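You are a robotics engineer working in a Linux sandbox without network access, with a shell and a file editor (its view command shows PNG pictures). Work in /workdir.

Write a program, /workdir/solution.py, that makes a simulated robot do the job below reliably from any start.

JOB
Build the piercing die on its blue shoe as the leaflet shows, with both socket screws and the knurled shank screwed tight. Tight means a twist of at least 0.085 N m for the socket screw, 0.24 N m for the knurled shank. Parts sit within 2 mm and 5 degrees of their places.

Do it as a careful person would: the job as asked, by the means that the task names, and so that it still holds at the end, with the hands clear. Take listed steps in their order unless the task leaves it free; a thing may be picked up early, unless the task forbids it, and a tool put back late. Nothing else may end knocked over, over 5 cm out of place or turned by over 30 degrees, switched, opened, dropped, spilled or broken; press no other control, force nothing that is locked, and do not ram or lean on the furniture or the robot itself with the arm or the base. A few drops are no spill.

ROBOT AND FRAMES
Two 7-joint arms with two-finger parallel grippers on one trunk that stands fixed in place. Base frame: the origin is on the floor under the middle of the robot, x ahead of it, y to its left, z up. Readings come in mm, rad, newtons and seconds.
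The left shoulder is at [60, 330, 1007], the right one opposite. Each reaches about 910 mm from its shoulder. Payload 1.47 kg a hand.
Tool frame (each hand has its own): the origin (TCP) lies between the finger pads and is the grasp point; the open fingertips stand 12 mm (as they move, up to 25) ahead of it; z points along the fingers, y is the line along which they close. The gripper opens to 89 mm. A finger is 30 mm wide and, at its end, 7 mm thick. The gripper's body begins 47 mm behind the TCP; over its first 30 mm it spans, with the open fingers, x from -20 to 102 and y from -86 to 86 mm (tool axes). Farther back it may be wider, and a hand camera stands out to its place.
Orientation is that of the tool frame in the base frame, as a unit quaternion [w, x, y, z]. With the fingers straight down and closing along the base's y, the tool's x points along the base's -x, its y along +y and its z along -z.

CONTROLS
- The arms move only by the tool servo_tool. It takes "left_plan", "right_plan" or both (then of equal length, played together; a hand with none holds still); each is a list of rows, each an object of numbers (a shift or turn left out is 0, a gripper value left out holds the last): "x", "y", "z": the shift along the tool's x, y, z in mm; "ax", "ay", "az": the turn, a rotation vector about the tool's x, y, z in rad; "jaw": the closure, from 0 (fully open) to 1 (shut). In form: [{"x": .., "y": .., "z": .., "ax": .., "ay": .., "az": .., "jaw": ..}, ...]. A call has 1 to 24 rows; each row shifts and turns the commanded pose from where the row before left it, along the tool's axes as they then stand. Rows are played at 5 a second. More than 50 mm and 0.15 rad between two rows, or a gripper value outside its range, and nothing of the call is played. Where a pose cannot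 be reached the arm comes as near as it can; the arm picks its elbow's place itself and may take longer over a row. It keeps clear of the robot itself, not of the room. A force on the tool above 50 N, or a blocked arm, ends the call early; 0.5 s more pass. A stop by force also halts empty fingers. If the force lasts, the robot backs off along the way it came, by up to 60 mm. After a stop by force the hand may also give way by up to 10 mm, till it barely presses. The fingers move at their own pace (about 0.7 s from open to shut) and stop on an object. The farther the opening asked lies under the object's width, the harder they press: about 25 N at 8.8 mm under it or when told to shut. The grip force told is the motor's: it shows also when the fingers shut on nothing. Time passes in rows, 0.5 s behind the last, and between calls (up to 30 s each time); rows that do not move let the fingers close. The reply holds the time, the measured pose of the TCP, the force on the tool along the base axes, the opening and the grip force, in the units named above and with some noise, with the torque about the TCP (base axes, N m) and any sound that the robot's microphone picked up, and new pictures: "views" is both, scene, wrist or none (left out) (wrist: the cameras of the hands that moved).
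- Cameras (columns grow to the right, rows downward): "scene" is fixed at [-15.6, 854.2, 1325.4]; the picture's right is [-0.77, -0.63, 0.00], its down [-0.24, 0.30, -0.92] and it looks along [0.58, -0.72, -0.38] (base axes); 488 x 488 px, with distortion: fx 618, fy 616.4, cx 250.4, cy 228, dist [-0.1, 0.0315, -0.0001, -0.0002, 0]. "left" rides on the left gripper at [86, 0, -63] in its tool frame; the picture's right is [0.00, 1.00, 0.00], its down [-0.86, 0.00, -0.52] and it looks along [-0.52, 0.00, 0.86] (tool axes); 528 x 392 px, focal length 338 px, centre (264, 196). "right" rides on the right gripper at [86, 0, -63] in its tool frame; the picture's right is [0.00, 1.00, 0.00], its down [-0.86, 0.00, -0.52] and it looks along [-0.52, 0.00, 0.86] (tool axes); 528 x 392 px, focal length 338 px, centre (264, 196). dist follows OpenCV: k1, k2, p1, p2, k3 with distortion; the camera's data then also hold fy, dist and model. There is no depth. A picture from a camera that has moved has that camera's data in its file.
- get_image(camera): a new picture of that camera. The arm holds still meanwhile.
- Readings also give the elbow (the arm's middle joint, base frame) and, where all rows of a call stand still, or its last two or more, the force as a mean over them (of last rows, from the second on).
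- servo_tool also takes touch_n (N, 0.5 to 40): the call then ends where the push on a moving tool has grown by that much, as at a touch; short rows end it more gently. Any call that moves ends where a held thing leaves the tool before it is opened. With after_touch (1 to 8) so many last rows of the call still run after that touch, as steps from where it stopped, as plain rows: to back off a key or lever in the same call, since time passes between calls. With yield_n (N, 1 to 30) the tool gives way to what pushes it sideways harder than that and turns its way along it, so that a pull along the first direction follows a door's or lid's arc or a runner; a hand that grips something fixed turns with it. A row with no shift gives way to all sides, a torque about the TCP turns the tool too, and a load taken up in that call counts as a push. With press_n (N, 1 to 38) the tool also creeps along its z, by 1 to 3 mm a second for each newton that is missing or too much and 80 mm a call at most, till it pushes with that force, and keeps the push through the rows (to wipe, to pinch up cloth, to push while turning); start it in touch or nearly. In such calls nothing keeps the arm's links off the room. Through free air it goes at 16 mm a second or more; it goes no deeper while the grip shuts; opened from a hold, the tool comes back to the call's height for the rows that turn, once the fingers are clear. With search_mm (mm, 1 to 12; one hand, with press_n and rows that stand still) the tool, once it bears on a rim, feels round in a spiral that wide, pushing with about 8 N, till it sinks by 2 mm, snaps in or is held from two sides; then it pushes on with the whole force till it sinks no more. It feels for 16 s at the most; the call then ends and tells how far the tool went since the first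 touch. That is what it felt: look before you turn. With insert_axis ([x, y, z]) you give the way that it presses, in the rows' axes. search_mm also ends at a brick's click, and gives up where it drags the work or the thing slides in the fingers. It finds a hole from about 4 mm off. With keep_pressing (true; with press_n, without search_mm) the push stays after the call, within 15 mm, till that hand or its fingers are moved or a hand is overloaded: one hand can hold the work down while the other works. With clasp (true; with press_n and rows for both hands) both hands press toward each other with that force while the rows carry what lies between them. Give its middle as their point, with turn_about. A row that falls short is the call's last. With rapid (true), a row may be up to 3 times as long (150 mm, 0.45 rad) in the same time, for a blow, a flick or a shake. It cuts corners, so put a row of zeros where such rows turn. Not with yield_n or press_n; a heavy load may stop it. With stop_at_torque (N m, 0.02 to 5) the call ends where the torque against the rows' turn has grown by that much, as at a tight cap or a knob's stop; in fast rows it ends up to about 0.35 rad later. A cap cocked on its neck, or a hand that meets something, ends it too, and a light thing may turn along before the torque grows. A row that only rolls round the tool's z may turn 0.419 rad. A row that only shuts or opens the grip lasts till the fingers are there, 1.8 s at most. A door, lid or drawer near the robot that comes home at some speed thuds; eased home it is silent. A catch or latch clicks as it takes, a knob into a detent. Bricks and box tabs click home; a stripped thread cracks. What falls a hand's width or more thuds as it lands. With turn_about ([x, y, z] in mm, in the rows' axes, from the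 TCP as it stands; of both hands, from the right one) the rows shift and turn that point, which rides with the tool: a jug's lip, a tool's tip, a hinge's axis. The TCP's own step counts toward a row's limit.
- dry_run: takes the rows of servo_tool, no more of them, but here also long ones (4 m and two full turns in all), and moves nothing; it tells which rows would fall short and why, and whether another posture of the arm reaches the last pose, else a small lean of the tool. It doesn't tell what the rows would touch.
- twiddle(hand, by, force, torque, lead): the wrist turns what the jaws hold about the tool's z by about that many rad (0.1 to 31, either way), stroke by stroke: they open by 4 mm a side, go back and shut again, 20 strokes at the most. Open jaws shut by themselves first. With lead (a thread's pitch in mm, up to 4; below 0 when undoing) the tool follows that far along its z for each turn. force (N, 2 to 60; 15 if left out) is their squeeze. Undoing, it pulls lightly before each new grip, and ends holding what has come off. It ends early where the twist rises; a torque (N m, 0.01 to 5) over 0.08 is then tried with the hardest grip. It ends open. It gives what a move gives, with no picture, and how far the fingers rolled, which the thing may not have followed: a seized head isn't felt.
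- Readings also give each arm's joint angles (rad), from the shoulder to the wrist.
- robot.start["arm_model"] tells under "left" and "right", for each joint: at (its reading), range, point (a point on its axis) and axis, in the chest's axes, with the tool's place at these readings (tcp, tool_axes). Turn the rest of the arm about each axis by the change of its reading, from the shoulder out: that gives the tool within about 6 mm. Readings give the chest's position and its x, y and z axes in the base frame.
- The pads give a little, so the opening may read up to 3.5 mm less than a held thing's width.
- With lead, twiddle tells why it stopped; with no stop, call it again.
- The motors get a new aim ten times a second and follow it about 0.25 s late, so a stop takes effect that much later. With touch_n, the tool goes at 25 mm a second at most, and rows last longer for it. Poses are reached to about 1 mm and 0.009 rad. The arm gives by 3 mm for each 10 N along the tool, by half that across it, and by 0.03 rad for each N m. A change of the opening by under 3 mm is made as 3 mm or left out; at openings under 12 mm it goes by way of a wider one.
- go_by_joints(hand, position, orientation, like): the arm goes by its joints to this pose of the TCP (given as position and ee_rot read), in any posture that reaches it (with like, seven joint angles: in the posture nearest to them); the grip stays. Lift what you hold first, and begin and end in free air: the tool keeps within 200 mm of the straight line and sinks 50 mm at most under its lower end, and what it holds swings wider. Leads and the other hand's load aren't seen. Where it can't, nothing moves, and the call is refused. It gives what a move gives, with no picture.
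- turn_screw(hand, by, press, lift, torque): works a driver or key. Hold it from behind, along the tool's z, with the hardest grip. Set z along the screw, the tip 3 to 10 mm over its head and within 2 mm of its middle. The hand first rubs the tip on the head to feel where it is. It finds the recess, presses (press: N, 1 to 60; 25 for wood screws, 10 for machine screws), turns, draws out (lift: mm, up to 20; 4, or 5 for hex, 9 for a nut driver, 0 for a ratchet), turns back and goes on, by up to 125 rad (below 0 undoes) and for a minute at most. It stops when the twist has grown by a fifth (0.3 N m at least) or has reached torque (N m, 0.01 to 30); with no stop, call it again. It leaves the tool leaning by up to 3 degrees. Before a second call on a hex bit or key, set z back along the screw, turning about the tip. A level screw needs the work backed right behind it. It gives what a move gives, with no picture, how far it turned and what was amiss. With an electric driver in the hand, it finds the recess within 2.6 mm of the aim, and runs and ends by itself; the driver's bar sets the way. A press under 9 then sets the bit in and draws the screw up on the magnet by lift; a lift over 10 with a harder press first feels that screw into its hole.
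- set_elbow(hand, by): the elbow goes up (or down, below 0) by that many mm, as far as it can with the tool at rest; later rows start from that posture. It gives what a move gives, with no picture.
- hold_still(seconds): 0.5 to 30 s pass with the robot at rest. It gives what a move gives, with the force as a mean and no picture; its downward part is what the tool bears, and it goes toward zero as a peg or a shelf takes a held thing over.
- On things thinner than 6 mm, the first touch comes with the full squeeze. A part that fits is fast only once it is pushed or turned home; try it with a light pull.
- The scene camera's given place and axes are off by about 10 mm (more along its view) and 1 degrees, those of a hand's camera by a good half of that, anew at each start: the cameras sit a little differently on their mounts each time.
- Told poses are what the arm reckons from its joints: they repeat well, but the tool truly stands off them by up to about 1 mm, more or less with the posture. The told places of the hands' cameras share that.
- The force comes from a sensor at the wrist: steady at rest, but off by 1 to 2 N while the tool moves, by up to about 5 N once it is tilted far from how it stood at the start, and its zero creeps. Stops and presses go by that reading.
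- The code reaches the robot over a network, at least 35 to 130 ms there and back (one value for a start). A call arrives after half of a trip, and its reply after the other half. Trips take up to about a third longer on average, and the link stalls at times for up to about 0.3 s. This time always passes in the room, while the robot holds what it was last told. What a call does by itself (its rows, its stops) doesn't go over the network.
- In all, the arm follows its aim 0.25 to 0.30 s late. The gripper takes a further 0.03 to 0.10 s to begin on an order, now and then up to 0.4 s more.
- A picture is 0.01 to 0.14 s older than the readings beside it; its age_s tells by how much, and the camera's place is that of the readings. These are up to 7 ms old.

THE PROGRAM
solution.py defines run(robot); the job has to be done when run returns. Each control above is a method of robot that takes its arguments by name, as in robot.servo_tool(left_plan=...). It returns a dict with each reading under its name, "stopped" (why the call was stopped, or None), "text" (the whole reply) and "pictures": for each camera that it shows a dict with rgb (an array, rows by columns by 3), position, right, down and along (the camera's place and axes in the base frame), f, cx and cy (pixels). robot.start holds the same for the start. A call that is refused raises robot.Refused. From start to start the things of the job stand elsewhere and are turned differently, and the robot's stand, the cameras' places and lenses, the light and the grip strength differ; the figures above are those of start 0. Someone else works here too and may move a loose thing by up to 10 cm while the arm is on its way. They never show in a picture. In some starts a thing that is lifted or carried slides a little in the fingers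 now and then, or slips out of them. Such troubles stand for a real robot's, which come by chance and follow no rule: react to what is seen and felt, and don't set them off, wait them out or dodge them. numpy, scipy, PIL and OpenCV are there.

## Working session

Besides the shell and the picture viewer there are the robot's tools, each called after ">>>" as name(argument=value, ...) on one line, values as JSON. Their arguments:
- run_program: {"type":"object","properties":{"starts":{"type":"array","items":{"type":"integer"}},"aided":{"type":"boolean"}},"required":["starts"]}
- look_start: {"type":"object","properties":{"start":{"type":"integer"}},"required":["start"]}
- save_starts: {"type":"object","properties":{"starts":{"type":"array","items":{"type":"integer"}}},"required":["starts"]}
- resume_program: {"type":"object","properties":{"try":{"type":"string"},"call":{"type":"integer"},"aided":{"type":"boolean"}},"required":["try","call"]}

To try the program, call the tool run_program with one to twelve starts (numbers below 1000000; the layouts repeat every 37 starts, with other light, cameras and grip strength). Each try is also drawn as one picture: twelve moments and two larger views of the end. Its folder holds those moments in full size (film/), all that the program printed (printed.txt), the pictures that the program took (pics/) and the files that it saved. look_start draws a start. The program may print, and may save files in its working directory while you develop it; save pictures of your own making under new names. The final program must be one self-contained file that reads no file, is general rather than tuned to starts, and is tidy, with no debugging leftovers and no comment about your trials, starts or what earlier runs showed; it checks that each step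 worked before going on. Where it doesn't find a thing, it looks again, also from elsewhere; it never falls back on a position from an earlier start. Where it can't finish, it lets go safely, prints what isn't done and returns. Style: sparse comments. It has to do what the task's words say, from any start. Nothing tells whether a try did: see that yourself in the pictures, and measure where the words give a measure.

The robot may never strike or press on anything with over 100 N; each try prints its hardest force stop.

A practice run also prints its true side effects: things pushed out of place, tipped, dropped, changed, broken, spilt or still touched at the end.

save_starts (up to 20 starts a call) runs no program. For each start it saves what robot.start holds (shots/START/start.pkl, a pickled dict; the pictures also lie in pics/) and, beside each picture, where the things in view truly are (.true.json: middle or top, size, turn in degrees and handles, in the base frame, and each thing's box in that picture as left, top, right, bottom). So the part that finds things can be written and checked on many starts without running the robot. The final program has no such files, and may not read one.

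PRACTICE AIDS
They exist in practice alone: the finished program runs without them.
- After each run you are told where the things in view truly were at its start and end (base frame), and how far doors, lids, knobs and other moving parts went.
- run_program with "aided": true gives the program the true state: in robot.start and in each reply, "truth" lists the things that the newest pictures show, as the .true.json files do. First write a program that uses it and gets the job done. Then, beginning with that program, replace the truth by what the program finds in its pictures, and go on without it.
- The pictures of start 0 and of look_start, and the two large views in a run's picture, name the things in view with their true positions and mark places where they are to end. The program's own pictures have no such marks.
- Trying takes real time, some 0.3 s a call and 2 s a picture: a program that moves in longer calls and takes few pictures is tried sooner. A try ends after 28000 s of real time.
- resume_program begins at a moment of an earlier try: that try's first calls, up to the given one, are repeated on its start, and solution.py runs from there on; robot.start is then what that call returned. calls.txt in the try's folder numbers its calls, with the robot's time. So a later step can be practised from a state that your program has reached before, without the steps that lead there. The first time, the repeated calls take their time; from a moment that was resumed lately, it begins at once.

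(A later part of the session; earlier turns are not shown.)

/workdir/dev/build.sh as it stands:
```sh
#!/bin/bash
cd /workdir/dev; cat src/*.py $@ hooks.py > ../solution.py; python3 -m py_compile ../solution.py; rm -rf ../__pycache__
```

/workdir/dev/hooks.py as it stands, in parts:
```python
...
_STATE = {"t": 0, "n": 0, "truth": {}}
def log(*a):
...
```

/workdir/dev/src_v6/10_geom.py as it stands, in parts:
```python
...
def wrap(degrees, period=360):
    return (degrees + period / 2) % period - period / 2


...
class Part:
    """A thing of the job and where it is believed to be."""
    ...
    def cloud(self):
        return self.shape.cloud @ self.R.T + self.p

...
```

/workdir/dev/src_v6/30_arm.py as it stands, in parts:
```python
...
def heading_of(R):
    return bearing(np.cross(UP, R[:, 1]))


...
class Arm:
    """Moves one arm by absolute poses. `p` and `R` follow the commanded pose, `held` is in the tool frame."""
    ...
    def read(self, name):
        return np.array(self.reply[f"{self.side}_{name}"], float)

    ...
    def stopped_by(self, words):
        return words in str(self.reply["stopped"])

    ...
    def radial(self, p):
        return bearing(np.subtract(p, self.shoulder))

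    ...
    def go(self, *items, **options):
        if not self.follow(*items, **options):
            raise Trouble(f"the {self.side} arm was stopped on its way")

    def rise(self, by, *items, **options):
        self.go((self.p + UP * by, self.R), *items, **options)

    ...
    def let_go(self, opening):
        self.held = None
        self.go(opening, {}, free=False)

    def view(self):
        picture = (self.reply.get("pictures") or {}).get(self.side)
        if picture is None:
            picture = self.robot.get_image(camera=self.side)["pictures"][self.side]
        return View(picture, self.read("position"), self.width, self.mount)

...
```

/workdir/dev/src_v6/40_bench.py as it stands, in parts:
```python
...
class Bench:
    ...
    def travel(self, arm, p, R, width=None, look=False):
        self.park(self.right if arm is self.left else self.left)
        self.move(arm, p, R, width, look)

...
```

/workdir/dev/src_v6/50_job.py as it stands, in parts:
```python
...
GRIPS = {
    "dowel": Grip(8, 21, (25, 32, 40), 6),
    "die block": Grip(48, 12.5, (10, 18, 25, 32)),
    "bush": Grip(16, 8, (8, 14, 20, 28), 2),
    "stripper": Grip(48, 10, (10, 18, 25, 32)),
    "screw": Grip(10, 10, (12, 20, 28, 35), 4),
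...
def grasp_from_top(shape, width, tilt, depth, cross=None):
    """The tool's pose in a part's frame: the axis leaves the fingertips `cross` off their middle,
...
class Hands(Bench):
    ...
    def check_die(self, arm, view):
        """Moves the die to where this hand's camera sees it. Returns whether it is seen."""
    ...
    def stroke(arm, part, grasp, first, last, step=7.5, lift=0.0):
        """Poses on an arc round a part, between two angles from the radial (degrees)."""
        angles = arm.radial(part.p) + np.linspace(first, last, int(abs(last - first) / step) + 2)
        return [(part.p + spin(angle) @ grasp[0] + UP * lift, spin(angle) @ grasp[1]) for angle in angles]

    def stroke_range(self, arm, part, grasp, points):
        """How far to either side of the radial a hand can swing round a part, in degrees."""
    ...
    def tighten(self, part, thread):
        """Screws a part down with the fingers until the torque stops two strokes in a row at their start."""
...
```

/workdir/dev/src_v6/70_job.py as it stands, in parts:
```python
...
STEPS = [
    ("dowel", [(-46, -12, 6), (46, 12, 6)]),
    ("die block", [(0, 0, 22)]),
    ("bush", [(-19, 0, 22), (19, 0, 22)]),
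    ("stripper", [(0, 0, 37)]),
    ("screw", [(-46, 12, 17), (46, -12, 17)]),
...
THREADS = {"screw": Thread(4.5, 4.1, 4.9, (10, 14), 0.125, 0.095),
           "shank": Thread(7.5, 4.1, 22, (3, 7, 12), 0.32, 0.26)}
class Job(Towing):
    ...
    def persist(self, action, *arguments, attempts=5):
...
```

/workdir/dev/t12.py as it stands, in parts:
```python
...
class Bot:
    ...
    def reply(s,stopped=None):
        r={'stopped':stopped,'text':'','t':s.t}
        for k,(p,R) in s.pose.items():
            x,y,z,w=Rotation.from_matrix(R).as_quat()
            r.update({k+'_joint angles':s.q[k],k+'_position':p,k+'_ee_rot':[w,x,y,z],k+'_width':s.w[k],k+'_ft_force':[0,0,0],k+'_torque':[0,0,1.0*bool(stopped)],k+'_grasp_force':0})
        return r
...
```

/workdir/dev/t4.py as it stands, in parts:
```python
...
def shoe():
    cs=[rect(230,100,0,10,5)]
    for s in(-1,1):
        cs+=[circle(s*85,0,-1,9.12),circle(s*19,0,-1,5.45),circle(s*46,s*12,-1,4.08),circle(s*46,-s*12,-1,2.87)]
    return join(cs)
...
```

```bash
cd /workdir/runs; grep -n "stroke\|TORQUE" 012_start1/log.txt | cut -c1-170 | head -50; for r in 023_start54 023_start55 023_start56 019_start50 019_start51; do echo $r; grep "strokes\|True" $r/log.txt | grep stroke | cut -c1-100; done
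```

```text
93: 134   308 strokes left 60.0 14 
95: 139   323 stroke 9.5 [ 2.4 -0.6 -0.7] -60 T[[722,-4,780,168,0],[698,-96,780,-115,0]] 
96: 141   330 stroke 9.5 [ 4.  -2.2  1. ] -60 T[[722,-4,779,50,0],[698,-96,780,-115,0]] 
97: 143   336 stroke 9.5 [ 2.2 -0.1  1.6] -60 T[[722,-4,779,-68,0],[698,-96,780,-115,0]] 
98: 145   342 stroke 9.5 [ 3.  -0.7  1.4] -60 T[[722,-4,779,170,0],[698,-96,780,-115,0]] 
99: 147   348 stroke 9.5 [2.5 0.  4.1] -60 T[[722,-4,778,52,0],[698,-96,780,-115,0]] 
100: 149   354 stroke 9.5 [4.  0.3 3.1] -60 T[[722,-4,778,-66,0],[698,-96,780,-115,0]] 
101: 151   361 stroke 9.5 [5.3 1.1 3.6] -60 T[[722,-4,778,174,0],[698,-96,780,-115,0]] 
102: 153   368 stroke 9.2 [2.1 3.1 6.9] -60 T[[722,-4,777,62,0],[698,-96,780,-115,0]] 
103: 155   374 stroke 8.8 [2.7 3.3 6.1] -60 T[[722,-4,777,-57,0],[698,-96,780,-115,0]] 
104: 157   381 stroke 8.3 [3.3 3.  5.6] -60 T[[722,-4,777,-176,0],[698,-96,780,-115,0]] 
106: 159   392 stroke 8.3 [1.9 1.9 2.5] -60 T[[722,-4,776,64,0],[698,-96,780,-115,0]] 
107: 161   399 stroke 8.3 [-2.4  0.4 -0.7] -60 T[[722,-4,776,-56,0],[698,-96,780,-115,0]] 
108: 163   404 stroke 8.8 [-2.3  1.6  0.8] 34 T[[722,-4,776,-80,0],[698,-96,780,-115,0]] 
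109: 165   408 stroke 8.8 [-1.8  1.1  0.6] 33 T[[722,-4,776,-81,0],[698,-96,780,-115,0]] 
110: 167   412 stroke 8.8 [-1.9  0.7  0.5] 33 T[[722,-4,776,-81,0],[698,-96,780,-115,0]] 
111: 169   418 TORQUE 0.17 False 60 [-0.27 -0.06 -0.02] T[[722,-4,776,-82,0],[698,-96,780,-115,0]] 
112: 171   420 strokes right 90.0 10 
114: 176   437 stroke 9.5 [1.9 0.6 2. ] -90 T[[722,-4,776,-82,0],[698,-96,779,69,0]] 
115: 178   446 stroke 9.5 [ 1.9 -0.1  2.6] -90 T[[722,-4,776,-81,0],[698,-96,779,-109,0]] 
116: 180   454 stroke 9.5 [-0.3 -0.4  3.7] -90 T[[722,-4,776,-81,0],[698,-96,778,72,0]] 
117: 182   463 stroke 9.5 [-1.8 -1.3  6.3] -90 T[[722,-4,776,-80,0],[698,-96,778,-106,0]] 
118: 184   472 stroke 9.5 [-1.4 -0.1  5.5] -90 T[[722,-4,776,-80,0],[698,-96,777,77,0]] 
119: 186   479 stroke 9.5 [-4.3 -0.7  6. ] -90 T[[722,-4,776,-78,0],[698,-96,777,-100,0]] 
120: 188   488 stroke 8.8 [-3.1 -0.4  6.1] -90 T[[722,-4,776,-73,0],[698,-96,776,81,0]] 
121: 190   496 stroke 8.3 [-3.1 -0.2  6.6] -90 T[[722,-4,776,-70,0],[698,-96,776,-99,0]] 
122: 192   502 stroke 8.8 [-0.5 -0.4  2.8] 71 T[[722,-4,776,-69,0],[698,-96,776,-120,0]] 
123: 194   505 stroke 8.8 [-0.2 -0.4  3. ] 67 T[[722,-4,776,-69,0],[698,-96,776,-121,0]] 
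124: 196   509 stroke 8.8 [-0.1 -0.7  1.8] 67 T[[722,-4,776,-69,0],[698,-96,776,-121,0]] 
125: 198   514 TORQUE 0.17 True 28 [ 0.01 -0.1   0.06] T[[722,-4,776,-69,0],[698,-96,776,-122,0]] 
126: 200   521 TORQUE 0.22 False 60 [ 0.02 -0.07  0.01] T[[722,-4,776,-69,0],[698,-96,776,-123,0]] 
240: 328   811 strokes right 75.0 7 
243: 332   822 stroke 24.8 [-2.  -2.2  1.9] -75 T[] 
244: 334   828 stroke 24.8 [-1.7 -2.5  0.8] -75 T[] 
245: 336   834 stroke 24.8 [-1.3 -2.6  1.2] -75 T[] 
246: 338   841 stroke 24.8 [-0.9 -1.8  0.9] -75 T[] 
247: 340   847 stroke 24.8 [-0.8 -1.3  0.8] -75 T[] 
248: 342   853 stroke 24.8 [-0.5 -1.3  0.9] -75 T[] 
249: 344   859 stroke 24.8 [-1.  -1.6  0.9] -75 T[] 
250: 346   866 stroke 24.8 [-0.5 -0.9  0.8] -75 T[] 
251: 348   874 stroke 24.8 [-0.5 -0.1  1. ] -75 T[] 
252: 350   880 stroke 24.8 [1.6 0.  1.1] -37 T[] 
253: 352   886 stroke 24.8 [0.  0.1 1.4] 55 T[] 
254: 354   889 stroke 24.8 [-0.3 -0.1  1. ] 74 T[] 
255: 356   896 TORQUE 0.44 False 60 [-0.03 -0.02  0.1 ] T[] 
023_start54
 142   351 strokes left 60.0 14 
 171   444 stroke 9.0 [-1.2  0.4  2.2] 2 4.0 0.12 True T[] 
 173   447 stroke 8.6 [-0.9  0.6 -0.2] 6 4.0 0.12 True T[] 
 175   451 stroke 9.0 [-1.4  0.7  0.3] 8 4.0 0.12 True T[] 
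 177   453 strokes right 90.0 10 
 198   527 stroke 9.0 [-0.8 -0.8  0.5] 6 4.0 0.12 True T[] 
 200   530 stroke 8.6 [-0.1 -0.4  0.7] 10 4.0 0.12 True T[] 
 202   533 stroke 9.0 [-0.8 -0.4  1.2] 13 4.0 0.12 True T[] 
 204   536 strokes left 60.0 14 
 209   550 stroke 8.6 [-1.3  0.9  0.9] 6 4.0 0.12 True T[] 
 211   553 stroke 9.0 [-2.2  1.5  1.5] 9 4.0 0.12 True T[] 
 213   556 strokes right 90.0 10 
 218   569 stroke 9.0 [-0.6 -0.5  1.2] 14 4.0 0.12 True T[] 
 220   573 stroke 9.0 [-1.3 -0.5  0.8] 14 4.0 0.12 True T[] 
 410   973 strokes right 75.0 7 
 432  1042 stroke 25.0 [ 0.5 -0.6  0.7] 110 3.7 0.32 True T[] 
 434  1046 stroke 25.0 [0.7 0.6 0.6] 5 4.1 0.32 True T[] 
 436  1049 stroke 24.6 [0.1 0.5 1. ] 1 4.1 0.32 True T[] 
023_start55
 139   362 strokes left 60.0 14 
 166   450 stroke 8.5 [ 2.5 -2.3 -0.8] 97 3.7 0.12 True T[] 
 168   456 stroke 8.8 [-0.5 -1.2  0.7] 41 3.9 0.12 True T[] 
 170   461 stroke 8.8 [-2.  -0.1  0.4] 42 4.0 0.12 True T[] 
 172   466 stroke 8.8 [-1.9 -0.4  0.6] 43 4.2 0.12 True T[] 
 174   471 stroke 8.8 [-1.4 -0.6  0.4] 43 4.3 0.12 True T[] 
 176   476 stroke 8.8 [-1.3 -0.6  0. ] 43 4.4 0.12 True T[] 
 178   480 stroke 8.8 [-1.8 -0.4  0.4] 44 4.5 0.12 True T[] 
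 180   486 stroke 8.8 [-1.4 -0.3 -0.1] 44 4.6 0.12 True T[] 
 182   490 stroke 8.8 [-1.2 -0.4  0.8] 43 4.8 0.12 True T[] 
 184   496 stroke 8.8 [-1.2 -0.8  0.4] 46 4.9 0.12 True T[] 
 186   499 stroke 9.5 [-0.8  0.2 -0.1] 2 5.0 0.12 True T[] 
 188   504 stroke 8.8 [-0.4 -1.3  0.2] 45 5.0 0.12 True T[] 
 190   508 stroke 8.8 [-0.6 -0.2 -0.1] 46 5.1 0.12 True T[] 
 192   512 stroke 9.5 [-1.4  0.9  0.4] 1 5.3 0.12 True T[] 
 194   515 stroke 9.5 [-1.9  0.3  0.5] 1 5.3 0.12 True T[] 
 196   517 strokes right 90.0 10 
 215   587 stroke 8.5 [0.4 0.5 0.3] 175 3.5 0.12 True T[] 
 217   591 stroke 9.2 [-0.3 -1.1  0.3] 1 4.0 0.12 True T[] 
 219   594 stroke 8.8 [-0.8 -0.2  0.6] 0 4.0 0.12 True T[] 
 221   597 strokes left 60.0 14 
 226   612 stroke 8.8 [-0.2  0.3 -0.4] 44 5.3 0.12 True T[] 
 228   615 stroke 9.5 [-1.1 -0.3  1.2] 1 5.4 0.1 True T[] 
 230   618 stroke 9.5 [-1.7  0.1  0.9] 0 5.4 0.1 True T[] 
 232   621 strokes right 90.0 10 
 237   634 stroke 8.8 [-1.6 -1.1  0.9] 0 4.0 0.12 True T[] 
 239   637 stroke 8.8 [-0.8 -1.1  0.1] 1 4.0 0.12 True T[] 
 395   965 strokes right 75.0 7 
 417  1035 stroke 24.8 [ 1.1  0.8 -0.4] 100 3.7 0.32 True T[] 
 419  1040 stroke 24.5 [0.  0.  0.3] 2 4.0 0.32 True T[] 
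 421  1043 stroke 24.5 [-0.4 -0.1  1.4] 4 4.0 0.32 True T[] 
023_start56
 144   363 strokes left 60.0 14 
 155   397 stroke 9.5 [ 2.8 -0.4 -0.9] 91 1.0 0.12 True T[] 
 173   463 stroke 8.4 [0.6 0.6 0.7] 50 3.9 0.12 True T[] 
 175   466 stroke 9.1 [-0.8 -0.1 -0.4] 1 4.1 0.12 True T[] 
 177   469 stroke 9.1 [-0.2  0.4 -0.2] 1 4.1 0.12 True T[] 
 179   472 strokes right 90.0 10 
 198   547 stroke 8.4 [0.4 0.6 0.7] 172 3.5 0.12 True T[] 
 200   552 stroke 9.1 [-0.3 -0.6  0.1] 0 4.0 0.12 True T[] 
 202   555 stroke 8.7 [-0.3  0.   0.1] 0 4.0 0.12 True T[] 
 204   558 strokes left 60.0 14 
 209   576 stroke 8.7 [ 0.9 -0.5  0.2] 51 4.1 0.12 True T[] 
 211   579 stroke 9.1 [-1.8  0.3  0.3] 2 4.2 0.12 True T[] 
 213   582 stroke 9.1 [-0.9  0.  -0.7] 1 4.2 0.12 True T[] 
 215   585 strokes right 90.0 10 
 220   598 stroke 8.7 [-1.  -0.7  0.3] 1 4.0 0.12 True T[] 
 222   602 stroke 8.7 [-0.8 -0.3 -0.4] 1 4.0 0.12 True T[] 
 480  1148 strokes right 75.0 12 
 502  1217 stroke 24.7 [2.  2.6 0.2] 97 3.7 0.32 True T[] 
 504  1220 stroke 24.3 [ 0.6  1.  -0.1] 3 4.0 0.32 True T[] 
 506  1224 stroke 24.7 [-0.1  0.4  0.8] 5 4.0 0.32 True T[] 
019_start50
 137   350 strokes left 60.0 14 
 166   445 stroke 8.8 [-1.4  0.2  1.4] 19 4.0 0.12 True T[] 
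 168   448 stroke 8.8 [-0.8  1.7  1.6] 21 4.1 0.12 True T[] 
 170   452 stroke 8.4 [-0.6  1.7  1.6] 26 4.1 0.12 True T[] 
 172   455 strokes right 90.0 10 
 193   528 stroke 8.4 [-1.3  0.1  0.6] 38 4.0 0.12 True T[] 
 195   531 stroke 9.6 [0.2 0.9 0.5] 2 4.1 0.12 True T[] 
 197   536 stroke 8.8 [-0.8  0.1  0.9] 41 4.1 0.12 True T[] 
 199   541 stroke 8.8 [-2.   0.9  0.2] 43 4.2 0.12 True T[] 
 201   546 stroke 8.8 [-1.5  0.3  0.7] 44 4.3 0.12 True T[] 
 205   554 stroke 9.6 [-0.8  0.1  0.5] 2 4.6 0.12 True T[] 
 207   557 stroke 9.6 [-0.7 -0.6  0.5] 2 4.6 0.12 True T[] 
 209   560 strokes left 60.0 14 
 214   576 stroke 8.4 [-0.3  1.4  1.4] 19 4.1 0.12 True T[] 
 216   580 stroke 8.4 [-0.9  0.5  1.2] 24 4.1 0.12 True T[] 
 218   582 strokes right 90.0 10 
 223   598 stroke 8.8 [-1.9  0.6 -0.1] 43 4.6 0.12 True T[] 
 225   602 stroke 9.6 [-0.1  0.3  1. ] 2 4.7 0.12 True T[] 
 227   606 stroke 8.8 [-1.1 -0.3  0.2] 45 4.7 0.12 True T[] 
 229   610 stroke 9.6 [-1.2 -0.6  1. ] 2 4.8 0.12 True T[] 
 231   613 stroke 9.6 [-1.  -0.8  2.1] 1 4.8 0.12 True T[] 
 407  1056 strokes right 82.5 12 
 427  1122 stroke 24.8 [-0.1  1.2 -0.2] 133 3.7 0.32 True T[] 
 429  1126 stroke 24.8 [-0.8  0.7  0.1] 2 4.0 0.32 True T[] 
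 431  1129 stroke 24.8 [0.2 0.1 0.8] 3 4.0 0.32 True T[] 
019_start51
 142   356 strokes left 60.0 14 
 171   448 stroke 8.8 [-2.   0.5  1.6] 17 4.0 0.12 True T[] 
 173   451 stroke 8.8 [-2.4  0.7  0.7] 21 4.0 0.12 True T[] 
 175   455 stroke 8.4 [-1.4 -0.4  1. ] 23 4.0 0.12 True T[] 
 177   458 strokes right 90.0 10 
 186   490 stroke 9.6 [ 0.5 -0.3  1.1] 86 1.0 0.12 True T[] 
 203   552 stroke 8.4 [0.3 0.  1.1] 106 3.7 0.12 True T[] 
 205   556 stroke 9.6 [-1.8 -1.1  0.1] 4 4.0 0.12 True T[] 
 207   559 stroke 9.2 [-1.6 -1.1  0.5] 2 4.0 0.12 True T[] 
 209   561 strokes left 60.0 14 
 214   576 stroke 8.4 [-1.7  1.   0.6] 23 4.0 0.12 True T[] 
 216   579 stroke 8.4 [-1.7  1.3  2.3] 28 4.0 0.12 True T[] 
 218   582 strokes right 90.0 10 
 223   595 stroke 8.8 [-0.9 -0.2  0.7] 0 4.0 0.12 True T[] 
 225   598 stroke 8.8 [-1.7 -0.8  1. ] 1 4.0 0.12 True T[] 
 422  1068 strokes right 75.0 7 
 444  1137 stroke 24.8 [-0.6  0.6  0. ] 99 3.7 0.32 True T[] 
 446  1141 stroke 24.4 [-0.4 -0.4  0. ] 4 4.0 0.32 True T[] 
 448  1144 stroke 24.4 [-0.9 -1.4  0.4] 6 4.0 0.32 True T[] 
```

```bash
cd /workdir/dev; cat > exp3.py <<'EOF'

MODES = {}
SEED = 1
RESUME = None
def yaws(kind):
    t = _STATE["truth"]; t = t.get("things", []) if isinstance(t, dict) else t
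    return [(x["centre"][2], x["yaw"]) for x in t if kind in x["name"]]
def probe(job, part, thread):
    width, points = GRIPS[part.kind].width, job.cloud(part)
    options = [(job.stroke_range(arm, part, grasp, points), arm, grasp) for arm in job.arms for grasp in
               (grasp_from_top(part.shape, width, tilt, thread.depth, -0.6 * tilt) for tilt in thread.tilts)]
    half, arm, grasp = max(options, key=lambda option: option[0])
    arc = lambda *a, **k: job.stroke(arm, part, grasp, *a, **k)
    at = lambda: wrap(heading_of(arm.R) - arm.radial(part.p))
    def say(*a): log(*a, "at", round(at(), 1), "stop", arm.stopped_by("torque grew"), "w", arm.width, arm.read("grasp_force"), "F", arm.read("ft_force"), "M", np.round(arm.read("torque") * 1000), yaws(part.kind))
    def regrip(a):
        arm.go(width + 7, {}, *arc(at(), a, 15)[1:], free=False)
        arm.go(0, {}, {}, free=False, look=True)
    job.travel(arm, *arc(0, 0, lift=thread.depth + 26)[0], width + 24, look=True)
    job.check_die(arm, arm.view())
    arm.go(width + 8, *arc(0, 20, lift=thread.depth + 16), settle=0)
    arm.follow(arc(20, 20)[0], step=8, touch_n=7)
    arm.go(0, {}, {}, free=False, look=True); say("GRIP")
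    for k in (0.04, 0.07, 0.10, 0.13, 0.16, 0.2):
        arm.follow(*arc(at(), at() - 14, 1.5)[1:], free=False, settle=0, stop_at_torque=k, look=True); say("LADDER", k)
        if k == 0.04: log(arm.reply["stopped"])
        regrip(20)
    arm.follow(*arc(at(), at() - 40, 6)[1:], free=False, settle=0, look=True); say("SLIP")
    regrip(-25)
    for k in (0.04, 0.07, 0.10, 0.13, 0.16):
        arm.follow(*arc(at(), at() + 10, 1.0)[1:], free=False, settle=0, stop_at_torque=k, look=True); say("UNDO", k)
        if not arm.stopped_by("torque grew"): break
        regrip(-25)
    arm.follow(*arc(at(), 40, 6)[1:], free=False, settle=0, look=True); say("UNDONE")
    for k in (0.03, 0.05, 0.07, 0.09, 0.11, 0.13):
        for _ in range(3):
            regrip(30)
            arm.follow(*arc(at(), at() - 34, 1.5)[1:], free=False, settle=0, stop_at_torque=k, look=True); say("REDO", k)
            if arm.stopped_by("torque grew"): break
    arm.let_go(width + 7); arm.rise(thread.depth + 15, step=15, settle=0, look=True); say("LEFT")
def experiment(job):
    for kind, seats in STEPS[:5]:
        if kind == "bush": continue
        for local in seats:
            job.persist(job.install, Part(kind, job.shoe.at(*local), job.shoe.R), attempts=3)
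    follow = Arm.follow
    def looking(self, *items, **o):
        if "stop_at_torque" in o and ("rapid" not in o or job.built[-1].turns > 3 or 3 < job.built[-2].turns < 3.9): o["look"] = True
        return follow(self, *items, **o)
    Arm.follow = looking
    for part in job.built[-2:] * 2:
        job.tighten(part, THREADS["screw"])
    Arm.follow = follow
    job.robot.hold_still(seconds=8)
    for part in job.built[-2:]:
        probe(job, part, THREADS["screw"])
EOF
./build.sh exp3.py
```

```text
(no output)
```

>>> run_program(starts=[53,55,54,50], aided=true)

```text
start 53: the program ran to its end; ended at 837 s after 358 calls; force stops 0; side effects: none; picture: runs/024_start53/film.png
truly, at the start (base frame, mm): die block middle [571.0, 143.0, 747.0], turned -70.0 degrees; stripper bridge middle [556.0, -299.0, 746.0], turned -87.0 degrees; punch plate middle [853.0, 74.0, 758.0], turned -82.0 degrees; backing plate middle [828.0, -206.0, 757.0], turned -81.0 degrees; guide pillar middle [747.0, 253.0, 796.0], turned -88.0 degrees; die spring middle [533.0, -50.0, 765.0], turned -113.0 degrees; steel dowel middle [687.0, 256.0, 768.0], turned -88.0 degrees; die bush middle [679.0, 105.0, 747.0], turned -76.0 degrees; piercing punch middle [655.0, -279.0, 765.0], turned -87.0 degrees; guide pillar middle [749.0, 173.0, 796.0], turned -88.0 degrees; die spring middle [522.0, -112.0, 765.0], turned -85.0 degrees; steel dowel middle [688.0, 211.0, 768.0], turned -88.0 degrees; die bush middle [565.0, -111.0, 747.0], turned -117.0 degrees; piercing punch middle [657.0, -324.0, 765.0], turned -87.0 degrees; socket screw middle [660.0, -368.0, 765.0], turned -87.0 degrees; socket screw middle [720.0, -365.0, 765.0], turned -87.0 degrees
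truly, at the end (base frame, mm): die block middle [710.0, -50.0, 769.0], turned -89.0 degrees; stripper bridge middle [710.0, -50.0, 783.0], turned -89.0 degrees; punch plate middle [853.0, 74.0, 758.0], turned -82.0 degrees; backing plate middle [828.0, -206.0, 757.0], turned -81.0 degrees; guide pillar middle [747.0, 253.0, 796.0], turned -88.0 degrees; die spring middle [533.0, -50.0, 765.0], turned -113.0 degrees; steel dowel middle [698.0, -4.0, 768.0], turned -100.0 degrees; die bush middle [679.0, 105.0, 747.0], turned -76.0 degrees; piercing punch middle [655.0, -279.0, 765.0], turned -87.0 degrees; guide pillar middle [749.0, 173.0, 796.0], turned -88.0 degrees; die spring middle [522.0, -112.0, 765.0], turned -85.0 degrees; steel dowel middle [722.0, -96.0, 769.0], turned -83.0 degrees; die bush middle [565.0, -111.0, 747.0], turned -117.0 degrees; piercing punch middle [657.0, -324.0, 765.0], turned -87.0 degrees; socket screw middle [722.0, -4.0, 776.0], turned -89.0 degrees; socket screw middle [698.0, -96.0, 776.0], turned -88.0 degrees

start 55: the program ran to its end; ended at 712 s after 301 calls; force stops 0; side effects: none; picture: runs/024_start55/film.png
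truly, at the start (base frame, mm): die block middle [575.0, 198.0, 747.0], turned -79.0 degrees; stripper bridge middle [598.0, -246.0, 746.0], turned -100.0 degrees; punch plate middle [868.0, 57.0, 758.0], turned -91.0 degrees; backing plate middle [855.0, -199.0, 757.0], turned -97.0 degrees; guide pillar middle [724.0, 192.0, 796.0], turned -91.0 degrees; die spring middle [554.0, 28.0, 765.0], turned -80.0 degrees; steel dowel middle [664.0, 197.0, 768.0], turned -91.0 degrees; die bush middle [612.0, 45.0, 747.0], turned -105.0 degrees; piercing punch middle [713.0, -239.0, 765.0], turned -97.0 degrees; guide pillar middle [723.0, 112.0, 796.0], turned -91.0 degrees; die spring middle [541.0, -50.0, 765.0], turned -69.0 degrees; steel dowel middle [664.0, 152.0, 768.0], turned -91.0 degrees; die bush middle [630.0, -114.0, 747.0], turned -77.0 degrees; piercing punch middle [707.0, -284.0, 765.0], turned -97.0 degrees; socket screw middle [702.0, -329.0, 765.0], turned -97.0 degrees; socket screw middle [761.0, -336.0, 765.0], turned -97.0 degrees
truly, at the end (base frame, mm): die block middle [710.0, -50.0, 769.0], turned -90.0 degrees; stripper bridge middle [710.0, -50.0, 783.0], turned -89.0 degrees; punch plate middle [868.0, 57.0, 758.0], turned -91.0 degrees; backing plate middle [855.0, -199.0, 757.0], turned -97.0 degrees; guide pillar middle [724.0, 192.0, 796.0], turned -91.0 degrees; die spring middle [554.0, 28.0, 765.0], turned -80.0 degrees; steel dowel middle [698.0, -4.0, 769.0], turned -94.0 degrees; die bush middle [612.0, 45.0, 747.0], turned -105.0 degrees; piercing punch middle [713.0, -239.0, 765.0], turned -97.0 degrees; guide pillar middle [723.0, 112.0, 796.0], turned -91.0 degrees; die spring middle [541.0, -50.0, 765.0], turned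 -69.0 degrees; steel dowel middle [722.0, -96.0, 769.0], turned -93.0 degrees; die bush middle [630.0, -114.0, 747.0], turned -77.0 degrees; piercing punch middle [707.0, -284.0, 765.0], turned -97.0 degrees; socket screw middle [722.0, -4.0, 776.0], turned -86.0 degrees; socket screw middle [698.0, -96.0, 776.0], turned -95.0 degrees

start 54: the program ran to its end; ended at 714 s after 287 calls; force stops 0; side effects: none; picture: runs/024_start54/film.png
truly, at the start (base frame, mm): die block middle [575.0, 206.0, 747.0], turned -76.0 degrees; stripper bridge middle [562.0, -279.0, 746.0], turned -64.0 degrees; punch plate middle [872.0, 82.0, 758.0], turned -100.0 degrees; backing plate middle [853.0, -161.0, 757.0], turned -61.0 degrees; guide pillar middle [737.0, 226.0, 796.0], turned -101.0 degrees; die spring middle [555.0, -34.0, 765.0], turned -69.0 degrees; steel dowel middle [679.0, 242.0, 768.0], turned -101.0 degrees; die bush middle [610.0, 36.0, 747.0], turned -60.0 degrees; piercing punch middle [673.0, -231.0, 765.0], turned -98.0 degrees; guide pillar middle [722.0, 147.0, 796.0], turned -101.0 degrees; die spring middle [556.0, -139.0, 765.0], turned -122.0 degrees; steel dowel middle [671.0, 197.0, 768.0], turned -101.0 degrees; die bush middle [633.0, -138.0, 747.0], turned -78.0 degrees; piercing punch middle [667.0, -275.0, 765.0], turned -98.0 degrees; socket screw middle [661.0, -320.0, 765.0], turned -98.0 degrees; socket screw middle [720.0, -328.0, 765.0], turned -98.0 degrees
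truly, at the end (base frame, mm): die block middle [710.0, -51.0, 769.0], turned -90.0 degrees; stripper bridge middle [710.0, -50.0, 783.0], turned 91.0 degrees; punch plate middle [872.0, 82.0, 758.0], turned -100.0 degrees; backing plate middle [853.0, -161.0, 757.0], turned -61.0 degrees; guide pillar middle [737.0, 226.0, 796.0], turned -101.0 degrees; die spring middle [555.0, -34.0, 765.0], turned -69.0 degrees; steel dowel middle [698.0, -4.0, 769.0], turned -101.0 degrees; die bush middle [610.0, 36.0, 747.0], turned -60.0 degrees; piercing punch middle [673.0, -231.0, 765.0], turned -98.0 degrees; guide pillar middle [722.0, 148.0, 796.0], turned -101.0 degrees; die spring middle [556.0, -139.0, 765.0], turned -122.0 degrees; steel dowel middle [722.0, -96.0, 768.0], turned -100.0 degrees; die bush middle [633.0, -138.0, 747.0], turned -78.0 degrees; piercing punch middle [667.0, -275.0, 765.0], turned -98.0 degrees; socket screw middle [722.0, -4.0, 776.0], turned -119.0 degrees; socket screw middle [698.0, -96.0, 776.0], turned -103.0 degrees

start 50: the program ran to its end; ended at 712 s after 293 calls; force stops 0; side effects: none; picture: runs/024_start50/film.png
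truly, at the start (base frame, mm): die block middle [584.0, 208.0, 747.0], turned -95.0 degrees; stripper bridge middle [576.0, -283.0, 746.0], turned -99.0 degrees; punch plate middle [862.0, 63.0, 758.0], turned -98.0 degrees; backing plate middle [800.0, -166.0, 757.0], turned -89.0 degrees; guide pillar middle [725.0, 226.0, 796.0], turned -75.0 degrees; die spring middle [583.0, 30.0, 765.0], turned -116.0 degrees; steel dowel middle [666.0, 215.0, 768.0], turned -75.0 degrees; die bush middle [549.0, -25.0, 747.0], turned -125.0 degrees; piercing punch middle [647.0, -246.0, 765.0], turned -82.0 degrees; guide pillar middle [747.0, 149.0, 796.0], turned -75.0 degrees; die spring middle [568.0, -132.0, 765.0], turned -72.0 degrees; steel dowel middle [678.0, 172.0, 768.0], turned -75.0 degrees; die bush middle [630.0, -27.0, 747.0], turned -72.0 degrees; piercing punch middle [654.0, -290.0, 765.0], turned -82.0 degrees; socket screw middle [660.0, -335.0, 765.0], turned -82.0 degrees; socket screw middle [720.0, -326.0, 765.0], turned -82.0 degrees
truly, at the end (base frame, mm): die block middle [710.0, -50.0, 769.0], turned -90.0 degrees; stripper bridge middle [710.0, -50.0, 783.0], turned -89.0 degrees; punch plate middle [862.0, 63.0, 758.0], turned -98.0 degrees; backing plate middle [800.0, -166.0, 757.0], turned -89.0 degrees; die spring middle [583.0, 30.0, 765.0], turned -116.0 degrees; steel dowel middle [697.0, -4.0, 769.0], turned -78.0 degrees; die bush middle [549.0, -25.0, 747.0], turned -125.0 degrees; piercing punch middle [647.0, -246.0, 765.0], turned -82.0 degrees; guide pillar middle [747.0, 149.0, 796.0], turned -75.0 degrees; die spring middle [568.0, -132.0, 765.0], turned -72.0 degrees; steel dowel middle [722.0, -96.0, 768.0], turned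 -78.0 degrees; die bush middle [630.0, -27.0, 747.0], turned -72.0 degrees; piercing punch middle [654.0, -290.0, 765.0], turned -82.0 degrees; socket screw middle [722.0, -4.0, 776.0], turned -91.0 degrees; socket screw middle [698.0, -96.0, 776.0], turned -70.0 degrees; knurled shank middle [690.0, 128.0, 780.0], turned -75.0 degrees
```

```bash
cd /workdir/runs; for r in 024_start53 024_start55; do echo $r; grep "stroke.*True\|strokes\|GRIP\|LADDER\|SLIP\|UNDO\|REDO\|LEFT\|grew\|\*" $r/log.txt | sed 's/  */ /g' | cut -c1-190; done
```

```text
024_start53
 154 354 strokes left 60.0 14 
 181 449 stroke 8.7 [ 1.9 -1.3 1.5] 97 3.7 0.12 True T[[722,-4,776,-95,0],[698,-96,780,-89,0]] 
 183 454 stroke 8.4 [-1. 0.6 0.9] 41 3.9 0.12 True T[[722,-4,776,-98,0],[698,-96,780,-89,0]] 
 185 458 stroke 9.6 [-0.9 0.7 0.8] 1 4.1 0.12 True T[[722,-4,776,-98,0],[698,-96,780,-89,0]] 
 187 461 stroke 9.6 [-1.1 -0.1 0.5] 4 4.1 0.12 True T[[722,-4,776,-98,0],[698,-96,780,-89,0]] 
 189 464 strokes right 90.0 10 
 208 532 stroke 8.4 [0.2 0.8 0.3] 161 3.5 0.12 True T[[722,-4,776,-88,0],[698,-96,776,-81,0]] 
 210 539 stroke 8.4 [-1.4 1.3 0.5] 49 3.9 0.12 True T[[722,-4,776,-88,0],[698,-96,776,-89,0]] 
 212 542 stroke 9.3 [-0.3 -0.3 0.8] 1 4.1 0.12 True T[[722,-4,776,-88,0],[698,-96,776,-90,0]] 
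 214 545 stroke 9.3 [-0.7 -0.4 0.9] 2 4.1 0.12 True T[[722,-4,776,-88,0],[698,-96,776,-91,0]] 
 216 548 strokes left 60.0 14 
 221 564 stroke 8.7 [-0.6 2.2 0.9] 36 4.1 0.12 True T[[722,-4,776,-93,0],[698,-96,776,-91,0]] 
 223 568 stroke 8.4 [-1.1 1.6 0.6] 39 4.1 0.12 True T[[722,-4,776,-96,0],[698,-96,776,-90,0]] 
 225 571 strokes right 90.0 10 
 230 586 stroke 9.3 [-0.6 -0.4 1. ] 0 4.1 0.12 True T[[722,-4,776,-96,0],[698,-96,776,-91,0]] 
 232 589 stroke 9.3 [-0.2 0.3 0.6] 0 4.1 0.12 True T[[722,-4,776,-96,0],[698,-96,776,-92,0]] 
 240 614 GRIP at 20.0 stop False w 8.7 28.1 F [-0.2 -1.4 0.5] M [ 0. 10. -10.] [(776.0, -96.0), (776.0, -92.0)] 
 241 615 LADDER 0.04 at 19.6 stop True w 8.7 28.1 F [-0.5 -0.8 0.6] M [ 0. -40. -20.] [(776.0, -96.0), (776.0, -92.0)] 
 241 615 stopped in row 2 (left hand): the torque grew by the amount asked; the commanded pose is now the measured one 
 244 620 LADDER 0.07 at 19.5 stop True w 8.7 27.7 F [-0.8 -0.8 0.2] M [-20. -40. -50.] [(776.0, -96.0), (776.0, -92.0)] 
 247 624 LADDER 0.1 at 19.5 stop True w 8.7 27.9 F [-1.1 -1.3 0.5] M [ 30. -20. -30.] [(776.0, -96.0), (776.0, -91.0)] 
 250 629 LADDER 0.13 at 18.6 stop True w 8.7 27.5 F [-0.5 0. 0.3] M [-10. -60. 10.] [(776.0, -96.0), (776.0, -91.0)] 
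 253 634 LADDER 0.16 at 17.9 stop True w 8.7 27.4 F [-0.3 -0.9 0.6] M [-10. -10. 0.] [(776.0, -96.0), (776.0, -91.0)] 
 256 641 LADDER 0.2 at 6.0 stop False w 9.3 27.9 F [-0.6 -0.7 0.5] M [ 10. -10. 90.] [(776.0, -100.0), (776.0, -91.0)] 
 259 647 SLIP at -20.0 stop False w 9.9 27.7 F [-1.7 -0.9 0.1] M [ 90. -40. 50.] [(776.0, -101.0), (776.0, -91.0)] 
 262 652 UNDO 0.04 at -24.9 stop True w 9.6 27.6 F [-0.5 -1.1 -0.1] M [70. 10. 20.] [(776.0, -101.0), (776.0, -91.0)] 
 265 656 UNDO 0.07 at -24.8 stop True w 9.6 27.9 F [-1.7 -1.5 0.4] M [ 50. -70. 40.] [(776.0, -100.0), (776.0, -91.0)] 
 268 661 UNDO 0.1 at -24.4 stop True w 9.6 27.8 F [-1.2 -0.8 0.2] M [ 20. -70. 10.] [(776.0, -100.0), (776.0, -91.0)] 
 271 669 UNDO 0.13 at -15.0 stop False w 9.9 28.0 F [-0.4 -0.2 0. ] M [ 20. -60. -70.] [(776.0, -96.0), (776.0, -91.0)] 
 272 672 UNDONE at 40.0 stop False w 8.7 27.9 F [-1.4 0.3 0.1] M [ 30. -30. -40.] [(776.0, -79.0), (776.0, -91.0)] 
 275 676 REDO 0.03 at 29.4 stop True w 8.7 28.0 F [-0.1 -0.1 0.2] M [-30. 0. 10.] [(776.0, -81.0), (776.0, -91.0)] 
 278 682 REDO 0.05 at 25.2 stop True w 8.7 28.1 F [-0.3 -0.3 0.6] M [-10. 0. 10.] [(776.0, -88.0), (776.0, -91.0)] 
 281 686 REDO 0.07 at 28.8 stop True w 8.4 27.8 F [-0.6 -0.3 0.5] M [-40. -20. -50.] [(776.0, -88.0), (776.0, -91.0)] 
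 284 691 REDO 0.09 at 28.2 stop True w 8.4 27.9 F [-0.3 -0.1 0.5] M [-40. -30. -50.] [(776.0, -88.0), (776.0, -91.0)] 
 287 696 REDO 0.11 at 27.5 stop True w 8.7 27.6 F [ 0.5 -0.6 0.2] M [-50. -10. -40.] [(776.0, -88.0), (776.0, -91.0)] 
 290 701 REDO 0.13 at 26.9 stop True w 8.7 28.2 F [-0.4 0.1 0.5] M [0. 0. 0.] [(776.0, -89.0), (776.0, -91.0)] 
 292 704 LEFT at 26.9 stop False w 16.8 0.0 F [-0.1 -0.1 0.6] M [ 20. 0. -10.] [(776.0, -89.0), (776.0, -91.0)] 
 297 716 GRIP at 20.0 stop False w 9.6 27.9 F [ 0.6 -0.1 1. ] M [-110. 0. 10.] [(776.0, -89.0), (776.0, -91.0)] 
 298 717 LADDER 0.04 at 19.7 stop True w 9.6 28.3 F [ 0.1 -0.2 0.7] M [-60. -50. -20.] [(776.0, -89.0), (776.0, -91.0)] 
 298 717 stopped in row 2 (right hand): the torque grew by the amount asked; the commanded pose is now the measured one 
 301 721 LADDER 0.07 at 19.7 stop True w 9.6 27.6 F [-1.2 0.9 0.5] M [ 30. -10. -40.] [(776.0, -89.0), (776.0, -92.0)] 
 304 726 LADDER 0.1 at 19.8 stop True w 9.6 27.6 F [-0.8 0.3 0.6] M [-20. -40. -10.] [(776.0, -89.0), (776.0, -92.0)] 
 307 733 LADDER 0.13 at 6.0 stop False w 9.9 27.8 F [-0.1 0.1 0.3] M [-20. -60. 50.] [(776.0, -89.0), (776.0, -94.0)] 
 310 740 LADDER 0.16 at 6.0 stop False w 9.9 28.0 F [-0.2 0.1 0.4] M [-20. -80. 60.] [(776.0, -89.0), (776.0, -95.0)] 
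 313 747 LADDER 0.2 at 6.0 stop False w 9.9 28.3 F [ 2.8 -0.3 0.3] M [-40. -40. 70.] [(776.0, -89.0), (776.0, -97.0)] 
 316 753 SLIP at -20.0 stop False w 9.3 28.1 F [-0.3 -1.2 0.5] M [-110. -50. -40.] [(776.0, -89.0), (776.0, -97.0)] 
 319 757 UNDO 0.04 at -25.0 stop True w 8.7 28.0 F [-0.4 -0.1 0.2] M [-40. -60. 10.] [(776.0, -89.0), (776.0, -97.0)] 
 322 762 UNDO 0.07 at -24.8 stop True w 8.7 27.5 F [-0.3 1.3 0.8] M [-20. -20. 20.] [(776.0, -89.0), (776.0, -97.0)] 
 325 766 UNDO 0.1 at -24.2 stop True w 8.7 28.2 F [-1. 1.6 0.5] M [-40. -80. 10.] [(776.0, -89.0), (776.0, -96.0)] 
 328 771 UNDO 0.13 at -23.5 stop True w 8.7 27.9 F [-0.7 1.8 0.3] M [ -60. -150. 0.] [(776.0, -89.0), (776.0, -96.0)] 
 331 778 UNDO 0.16 at -20.5 stop True w 8.7 27.6 F [-0.9 1.6 0.2] M [-10. -10. -10.] [(776.0, -89.0), (776.0, -94.0)] 
 334 784 UNDONE at 40.0 stop False w 8.7 28.3 F [-1.9 1.9 0.4] M [-90. -90. -20.] [(776.0, -89.0), (776.0, -33.0)] 
 337 789 REDO 0.03 at 25.4 stop True w 8.7 28.6 F [-0.5 0.4 0.4] M [-80. -30. -20.] [(776.0, -89.0), (776.0, -43.0)] 
 340 800 REDO 0.05 at -0.7 stop True w 8.7 27.9 F [-0.4 0.6 0.7] M [-100. -50. 0.] [(776.0, -89.0), (776.0, -72.0)] 
 343 812 REDO 0.07 at -4.0 stop False w 8.7 28.1 F [-0.5 0. 0.5] M [-100. -50. -40.] [(776.0, -89.0), (776.0, -78.0)] 
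 346 817 REDO 0.07 at 29.1 stop True w 9.6 28.0 F [0.3 0.2 0.5] M [-180. -40. -40.] [(776.0, -89.0), (776.0, -80.0)] 
 349 822 REDO 0.09 at 28.1 stop True w 9.6 28.2 F [-1.1 1.5 0.3] M [-140. -90. -50.] [(776.0, -89.0), (776.0, -83.0)] 
 352 826 REDO 0.11 at 28.1 stop True w 9.6 27.6 F [-0.6 0.5 0.2] M [-130. -30. -30.] [(776.0, -89.0), (776.0, -85.0)] 
 355 831 REDO 0.13 at 27.2 stop True w 9.6 28.2 F [-0.6 1.1 0.1] M [-150. -20. -10.] [(776.0, -89.0), (776.0, -88.0)] 
 357 834 LEFT at 27.2 stop False w 17.1 0.1 F [-0.1 0.6 0. ] M [-100. -10. -10.] [(776.0, -89.0), (776.0, -88.0)] 
024_start55
 94 227 strokes left 60.0 14 
 121 317 stroke 8.8 [ 0.6 -1.4 2.1] 92 3.7 0.12 True T[[722,-4,776,-89,0],[698,-96,780,-89,0]] 
 123 322 stroke 8.8 [-1.4 0.1 1.5] 35 3.9 0.12 True T[[722,-4,776,-92,0],[698,-96,780,-89,0]] 
 125 326 stroke 8.5 [-1.1 -1.3 0.7] 37 3.9 0.12 True T[[722,-4,776,-94,0],[698,-96,780,-89,0]] 
 127 329 strokes right 90.0 10 
 146 398 stroke 8.8 [0.2 0.2 0.4] 173 3.5 0.12 True T[[722,-4,776,-80,0],[698,-96,776,-94,0]] 
 148 402 stroke 9.2 [-0.4 -0.2 1.4] 0 4.0 0.12 True T[[722,-4,776,-80,0],[698,-96,776,-94,0]] 
 150 405 stroke 9.2 [ 0.5 -0.5 0.7] 1 4.0 0.12 True T[[722,-4,776,-80,0],[698,-96,776,-94,0]] 
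 152 408 strokes left 60.0 14 
 157 422 stroke 8.5 [-0.8 0.6 -0.2] 34 3.9 0.12 True T[[722,-4,776,-91,0],[698,-96,776,-94,0]] 
 159 427 stroke 8.5 [-1. 1. 0.6] 37 3.9 0.12 True T[[722,-4,776,-94,0],[698,-96,776,-94,0]] 
 161 429 strokes right 90.0 10 
 166 443 stroke 8.8 [-0.6 0. 0.9] 0 4.0 0.12 True T[[722,-4,776,-94,0],[698,-96,776,-94,0]] 
 168 446 stroke 8.8 [-0.1 -1. 1.8] 1 4.0 0.12 True T[[722,-4,776,-94,0],[698,-96,776,-95,0]] 
 176 470 GRIP at 19.9 stop False w 8.8 27.8 F [-0.1 -0.5 2.1] M [ 50. -90. 60.] [(776.0, -94.0), (776.0, -95.0)] 
 177 471 LADDER 0.04 at 19.7 stop True w 8.8 28.2 F [ 0.2 -0.5 0.5] M [ 40. -60. 10.] [(776.0, -94.0), (776.0, -95.0)] 
 177 471 stopped in row 2 (left hand): the torque grew by the amount asked; the commanded pose is now the measured one 
 180 475 LADDER 0.07 at 19.8 stop True w 8.8 28.1 F [-0.7 -0.6 -0.1] M [ 40. -40. 0.] [(776.0, -95.0), (776.0, -95.0)] 
 183 480 LADDER 0.1 at 19.1 stop True w 8.8 27.6 F [-0.4 0. 0.2] M [ 40. -20. 20.] [(776.0, -95.0), (776.0, -95.0)] 
 186 484 LADDER 0.13 at 18.2 stop True w 8.8 27.6 F [-0.5 0. -0.3] M [ 50. -60. 20.] [(776.0, -95.0), (776.0, -95.0)] 
 189 490 LADDER 0.16 at 16.2 stop True w 8.8 27.5 F [-0.4 -0.9 -0.1] M [ 70. -100. 60.] [(776.0, -96.0), (776.0, -95.0)] 
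 192 497 LADDER 0.2 at 6.0 stop False w 9.2 27.7 F [-2.4 1.5 0.1] M [ 80. -80. 120.] [(776.0, -100.0), (776.0, -95.0)] 
 195 502 SLIP at -20.0 stop False w 9.5 27.8 F [-0.7 0.6 -0.4] M [100. -10. 10.] [(776.0, -100.0), (776.0, -95.0)] 
 198 508 UNDO 0.04 at -24.9 stop True w 9.5 28.6 F [ 0.1 0. -0.3] M [150. -90. 20.] [(776.0, -100.0), (776.0, -94.0)] 
 201 512 UNDO 0.07 at -24.5 stop True w 9.5 28.0 F [ 0.1 -0.5 -0.3] M [ 130. -110. 30.] [(776.0, -99.0), (776.0, -94.0)] 
 204 516 UNDO 0.1 at -24.6 stop True w 9.5 28.3 F [-0.3 -0.1 -0.2] M [ 50. -70. 10.] [(776.0, -99.0), (776.0, -94.0)] 
 207 521 UNDO 0.13 at -24.3 stop True w 9.5 28.3 F [-0.3 -0.1 -0.3] M [ 40. -60. 20.] [(776.0, -98.0), (776.0, -94.0)] 
 210 529 UNDO 0.16 at -15.0 stop False w 9.5 27.2 F [ 2.3 -0.4 -0.4] M [ 50. -140. -20.] [(776.0, -94.0), (776.0, -94.0)] 
 211 531 UNDONE at 40.0 stop False w 8.8 27.4 F [-0.9 1.3 0.5] M [110. -30. -20.] [(776.0, -80.0), (776.0, -94.0)] 
 214 536 REDO 0.03 at 29.5 stop True w 8.8 27.8 F [-0.1 -0.2 0. ] M [ 70. -30. 50.] [(776.0, -82.0), (776.0, -94.0)] 
 217 540 REDO 0.05 at 29.5 stop True w 8.8 27.8 F [-1. 0.2 0.2] M [ 50. -30. 50.] [(776.0, -84.0), (776.0, -94.0)] 
 220 544 REDO 0.07 at 29.7 stop True w 8.8 28.2 F [-1. 0.1 0.2] M [ 20. -60. -10.] [(776.0, -85.0), (776.0, -94.0)] 
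 223 548 REDO 0.09 at 29.6 stop True w 8.8 27.6 F [-0.4 -0.6 0. ] M [ 60. -20. -10.] [(776.0, -86.0), (776.0, -94.0)] 
 226 553 REDO 0.11 at 28.6 stop True w 8.8 28.0 F [-0.2 -0.3 -0.4] M [ 60. -60. -10.] [(776.0, -86.0), (776.0, -94.0)] 
 229 557 REDO 0.13 at 27.9 stop True w 8.8 28.1 F [-0.7 -0.4 -0.4] M [ 90. -70. 10.] [(776.0, -87.0), (776.0, -94.0)] 
 231 560 LEFT at 27.9 stop False w 16.8 0.1 F [-0.3 -1. -0.4] M [150. -60. 20.] [(776.0, -87.0), (776.0, -94.0)] 
 236 572 GRIP at 20.0 stop False w 9.5 28.2 F [ 0.6 -0.7 0.2] M [-20. 20. 20.] [(776.0, -87.0), (776.0, -94.0)] 
 237 573 LADDER 0.04 at 19.9 stop True w 9.5 28.6 F [-0.3 -1. 0.2] M [ 90. -70. 0.] [(776.0, -87.0), (776.0, -94.0)] 
 237 573 stopped in row 2 (right hand): the torque grew by the amount asked; the commanded pose is now the measured one 
 240 577 LADDER 0.07 at 19.6 stop True w 9.5 27.4 F [ 0. -0.2 0. ] M [ 20. -40. 70.] [(776.0, -87.0), (776.0, -94.0)] 
 243 582 LADDER 0.1 at 19.6 stop True w 9.5 28.5 F [-0.4 0.1 -0.1] M [ 0. 10. 0.] [(776.0, -87.0), (776.0, -94.0)] 
 246 589 LADDER 0.13 at 6.0 stop False w 10.0 27.8 F [ 0.4 -0.1 -0.3] M [20. 0. 50.] [(776.0, -87.0), (776.0, -96.0)] 
 249 596 LADDER 0.16 at 6.0 stop False w 10.0 27.6 F [ 0.8 -0.1 0.1] M [-30. 30. 50.] [(776.0, -87.0), (776.0, -97.0)] 
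 252 602 LADDER 0.2 at 6.0 stop False w 10.0 27.9 F [ 1.6 -2. 0.1] M [-100. -30. 70.] [(776.0, -87.0), (776.0, -99.0)] 
 255 608 SLIP at -20.0 stop False w 9.2 28.0 F [ 1. -2. -0.2] M [-70. 0. -50.] [(776.0, -87.0), (776.0, -99.0)] 
 258 612 UNDO 0.04 at -25.1 stop True w 8.8 27.9 F [ 0.4 -1. -0.1] M [-60. 20. -20.] [(776.0, -87.0), (776.0, -98.0)] 
 261 616 UNDO 0.07 at -24.1 stop True w 8.8 28.4 F [ 0.4 -0.2 0.2] M [ 30. 50. -20.] [(776.0, -87.0), (776.0, -98.0)] 
 264 621 UNDO 0.1 at -24.4 stop True w 8.8 27.8 F [-0.1 0.1 -0.1] M [-10. 10. -10.] [(776.0, -87.0), (776.0, -97.0)] 
 267 625 UNDO 0.13 at -23.3 stop True w 8.8 27.7 F [0. 0.1 0. ] M [ 20. 40. -20.] [(776.0, -87.0), (776.0, -96.0)] 
 270 633 UNDO 0.16 at -15.0 stop False w 8.8 27.9 F [ 0.1 0.6 -0.2] M [-20. 20. -70.] [(776.0, -86.0), (776.0, -89.0)] 
 271 636 UNDONE at 40.0 stop False w 8.8 28.0 F [-1.3 0.7 0.4] M [ 20. 20. -20.] [(776.0, -86.0), (776.0, -33.0)] 
 274 646 REDO 0.03 at 0.4 stop True w 8.5 27.6 F [ 0.8 -1.3 -0.1] M [-50. 70. -10.] [(776.0, -86.0), (776.0, -69.0)] 
 277 651 REDO 0.05 at 28.1 stop True w 10.0 27.9 F [-1. 0.2 0.1] M [-50. 10. -40.] [(776.0, -86.0), (776.0, -70.0)] 
 280 656 REDO 0.07 at 26.2 stop True w 10.0 28.2 F [-0.1 0.2 0. ] M [ 20. 40. -30.] [(776.0, -86.0), (776.0, -74.0)] 
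 283 666 REDO 0.09 at -4.0 stop False w 8.8 27.6 F [ 0.7 -0.1 0. ] M [-10. 100. -40.] [(776.0, -86.0), (776.0, -80.0)] 
 286 671 REDO 0.09 at 29.1 stop True w 9.5 28.0 F [ 0.6 -0.7 0.4] M [ 10. -10. -10.] [(776.0, -86.0), (776.0, -82.0)] 
 289 676 REDO 0.11 at 26.8 stop True w 9.5 27.7 F [-0.4 -0.3 -0.1] M [ 30. -10. -10.] [(776.0, -86.0), (776.0, -85.0)] 
 292 686 REDO 0.13 at -4.0 stop False w 9.5 27.7 F [ 1.5 -2. -0.2] M [-50. 0. -30.] [(776.0, -86.0), (776.0, -90.0)] 
 295 696 REDO 0.13 at -4.0 stop False w 9.5 28.1 F [ 1.3 -3.4 -0.2] M [-110. -30. 0.] [(776.0, -86.0), (776.0, -92.0)] 
 298 707 REDO 0.13 at -4.0 stop False w 9.5 27.6 F [ 3.2 -2.2 -0.7] M [-30. 0. -30.] [(776.0, -86.0), (776.0, -95.0)] 
 300 709 LEFT at -4.0 stop False w 16.8 0.2 F [ 0.3 -0.4 -0.8] M [40. 30. 0.] [(776.0, -86.0), (776.0, -95.0)] 
```

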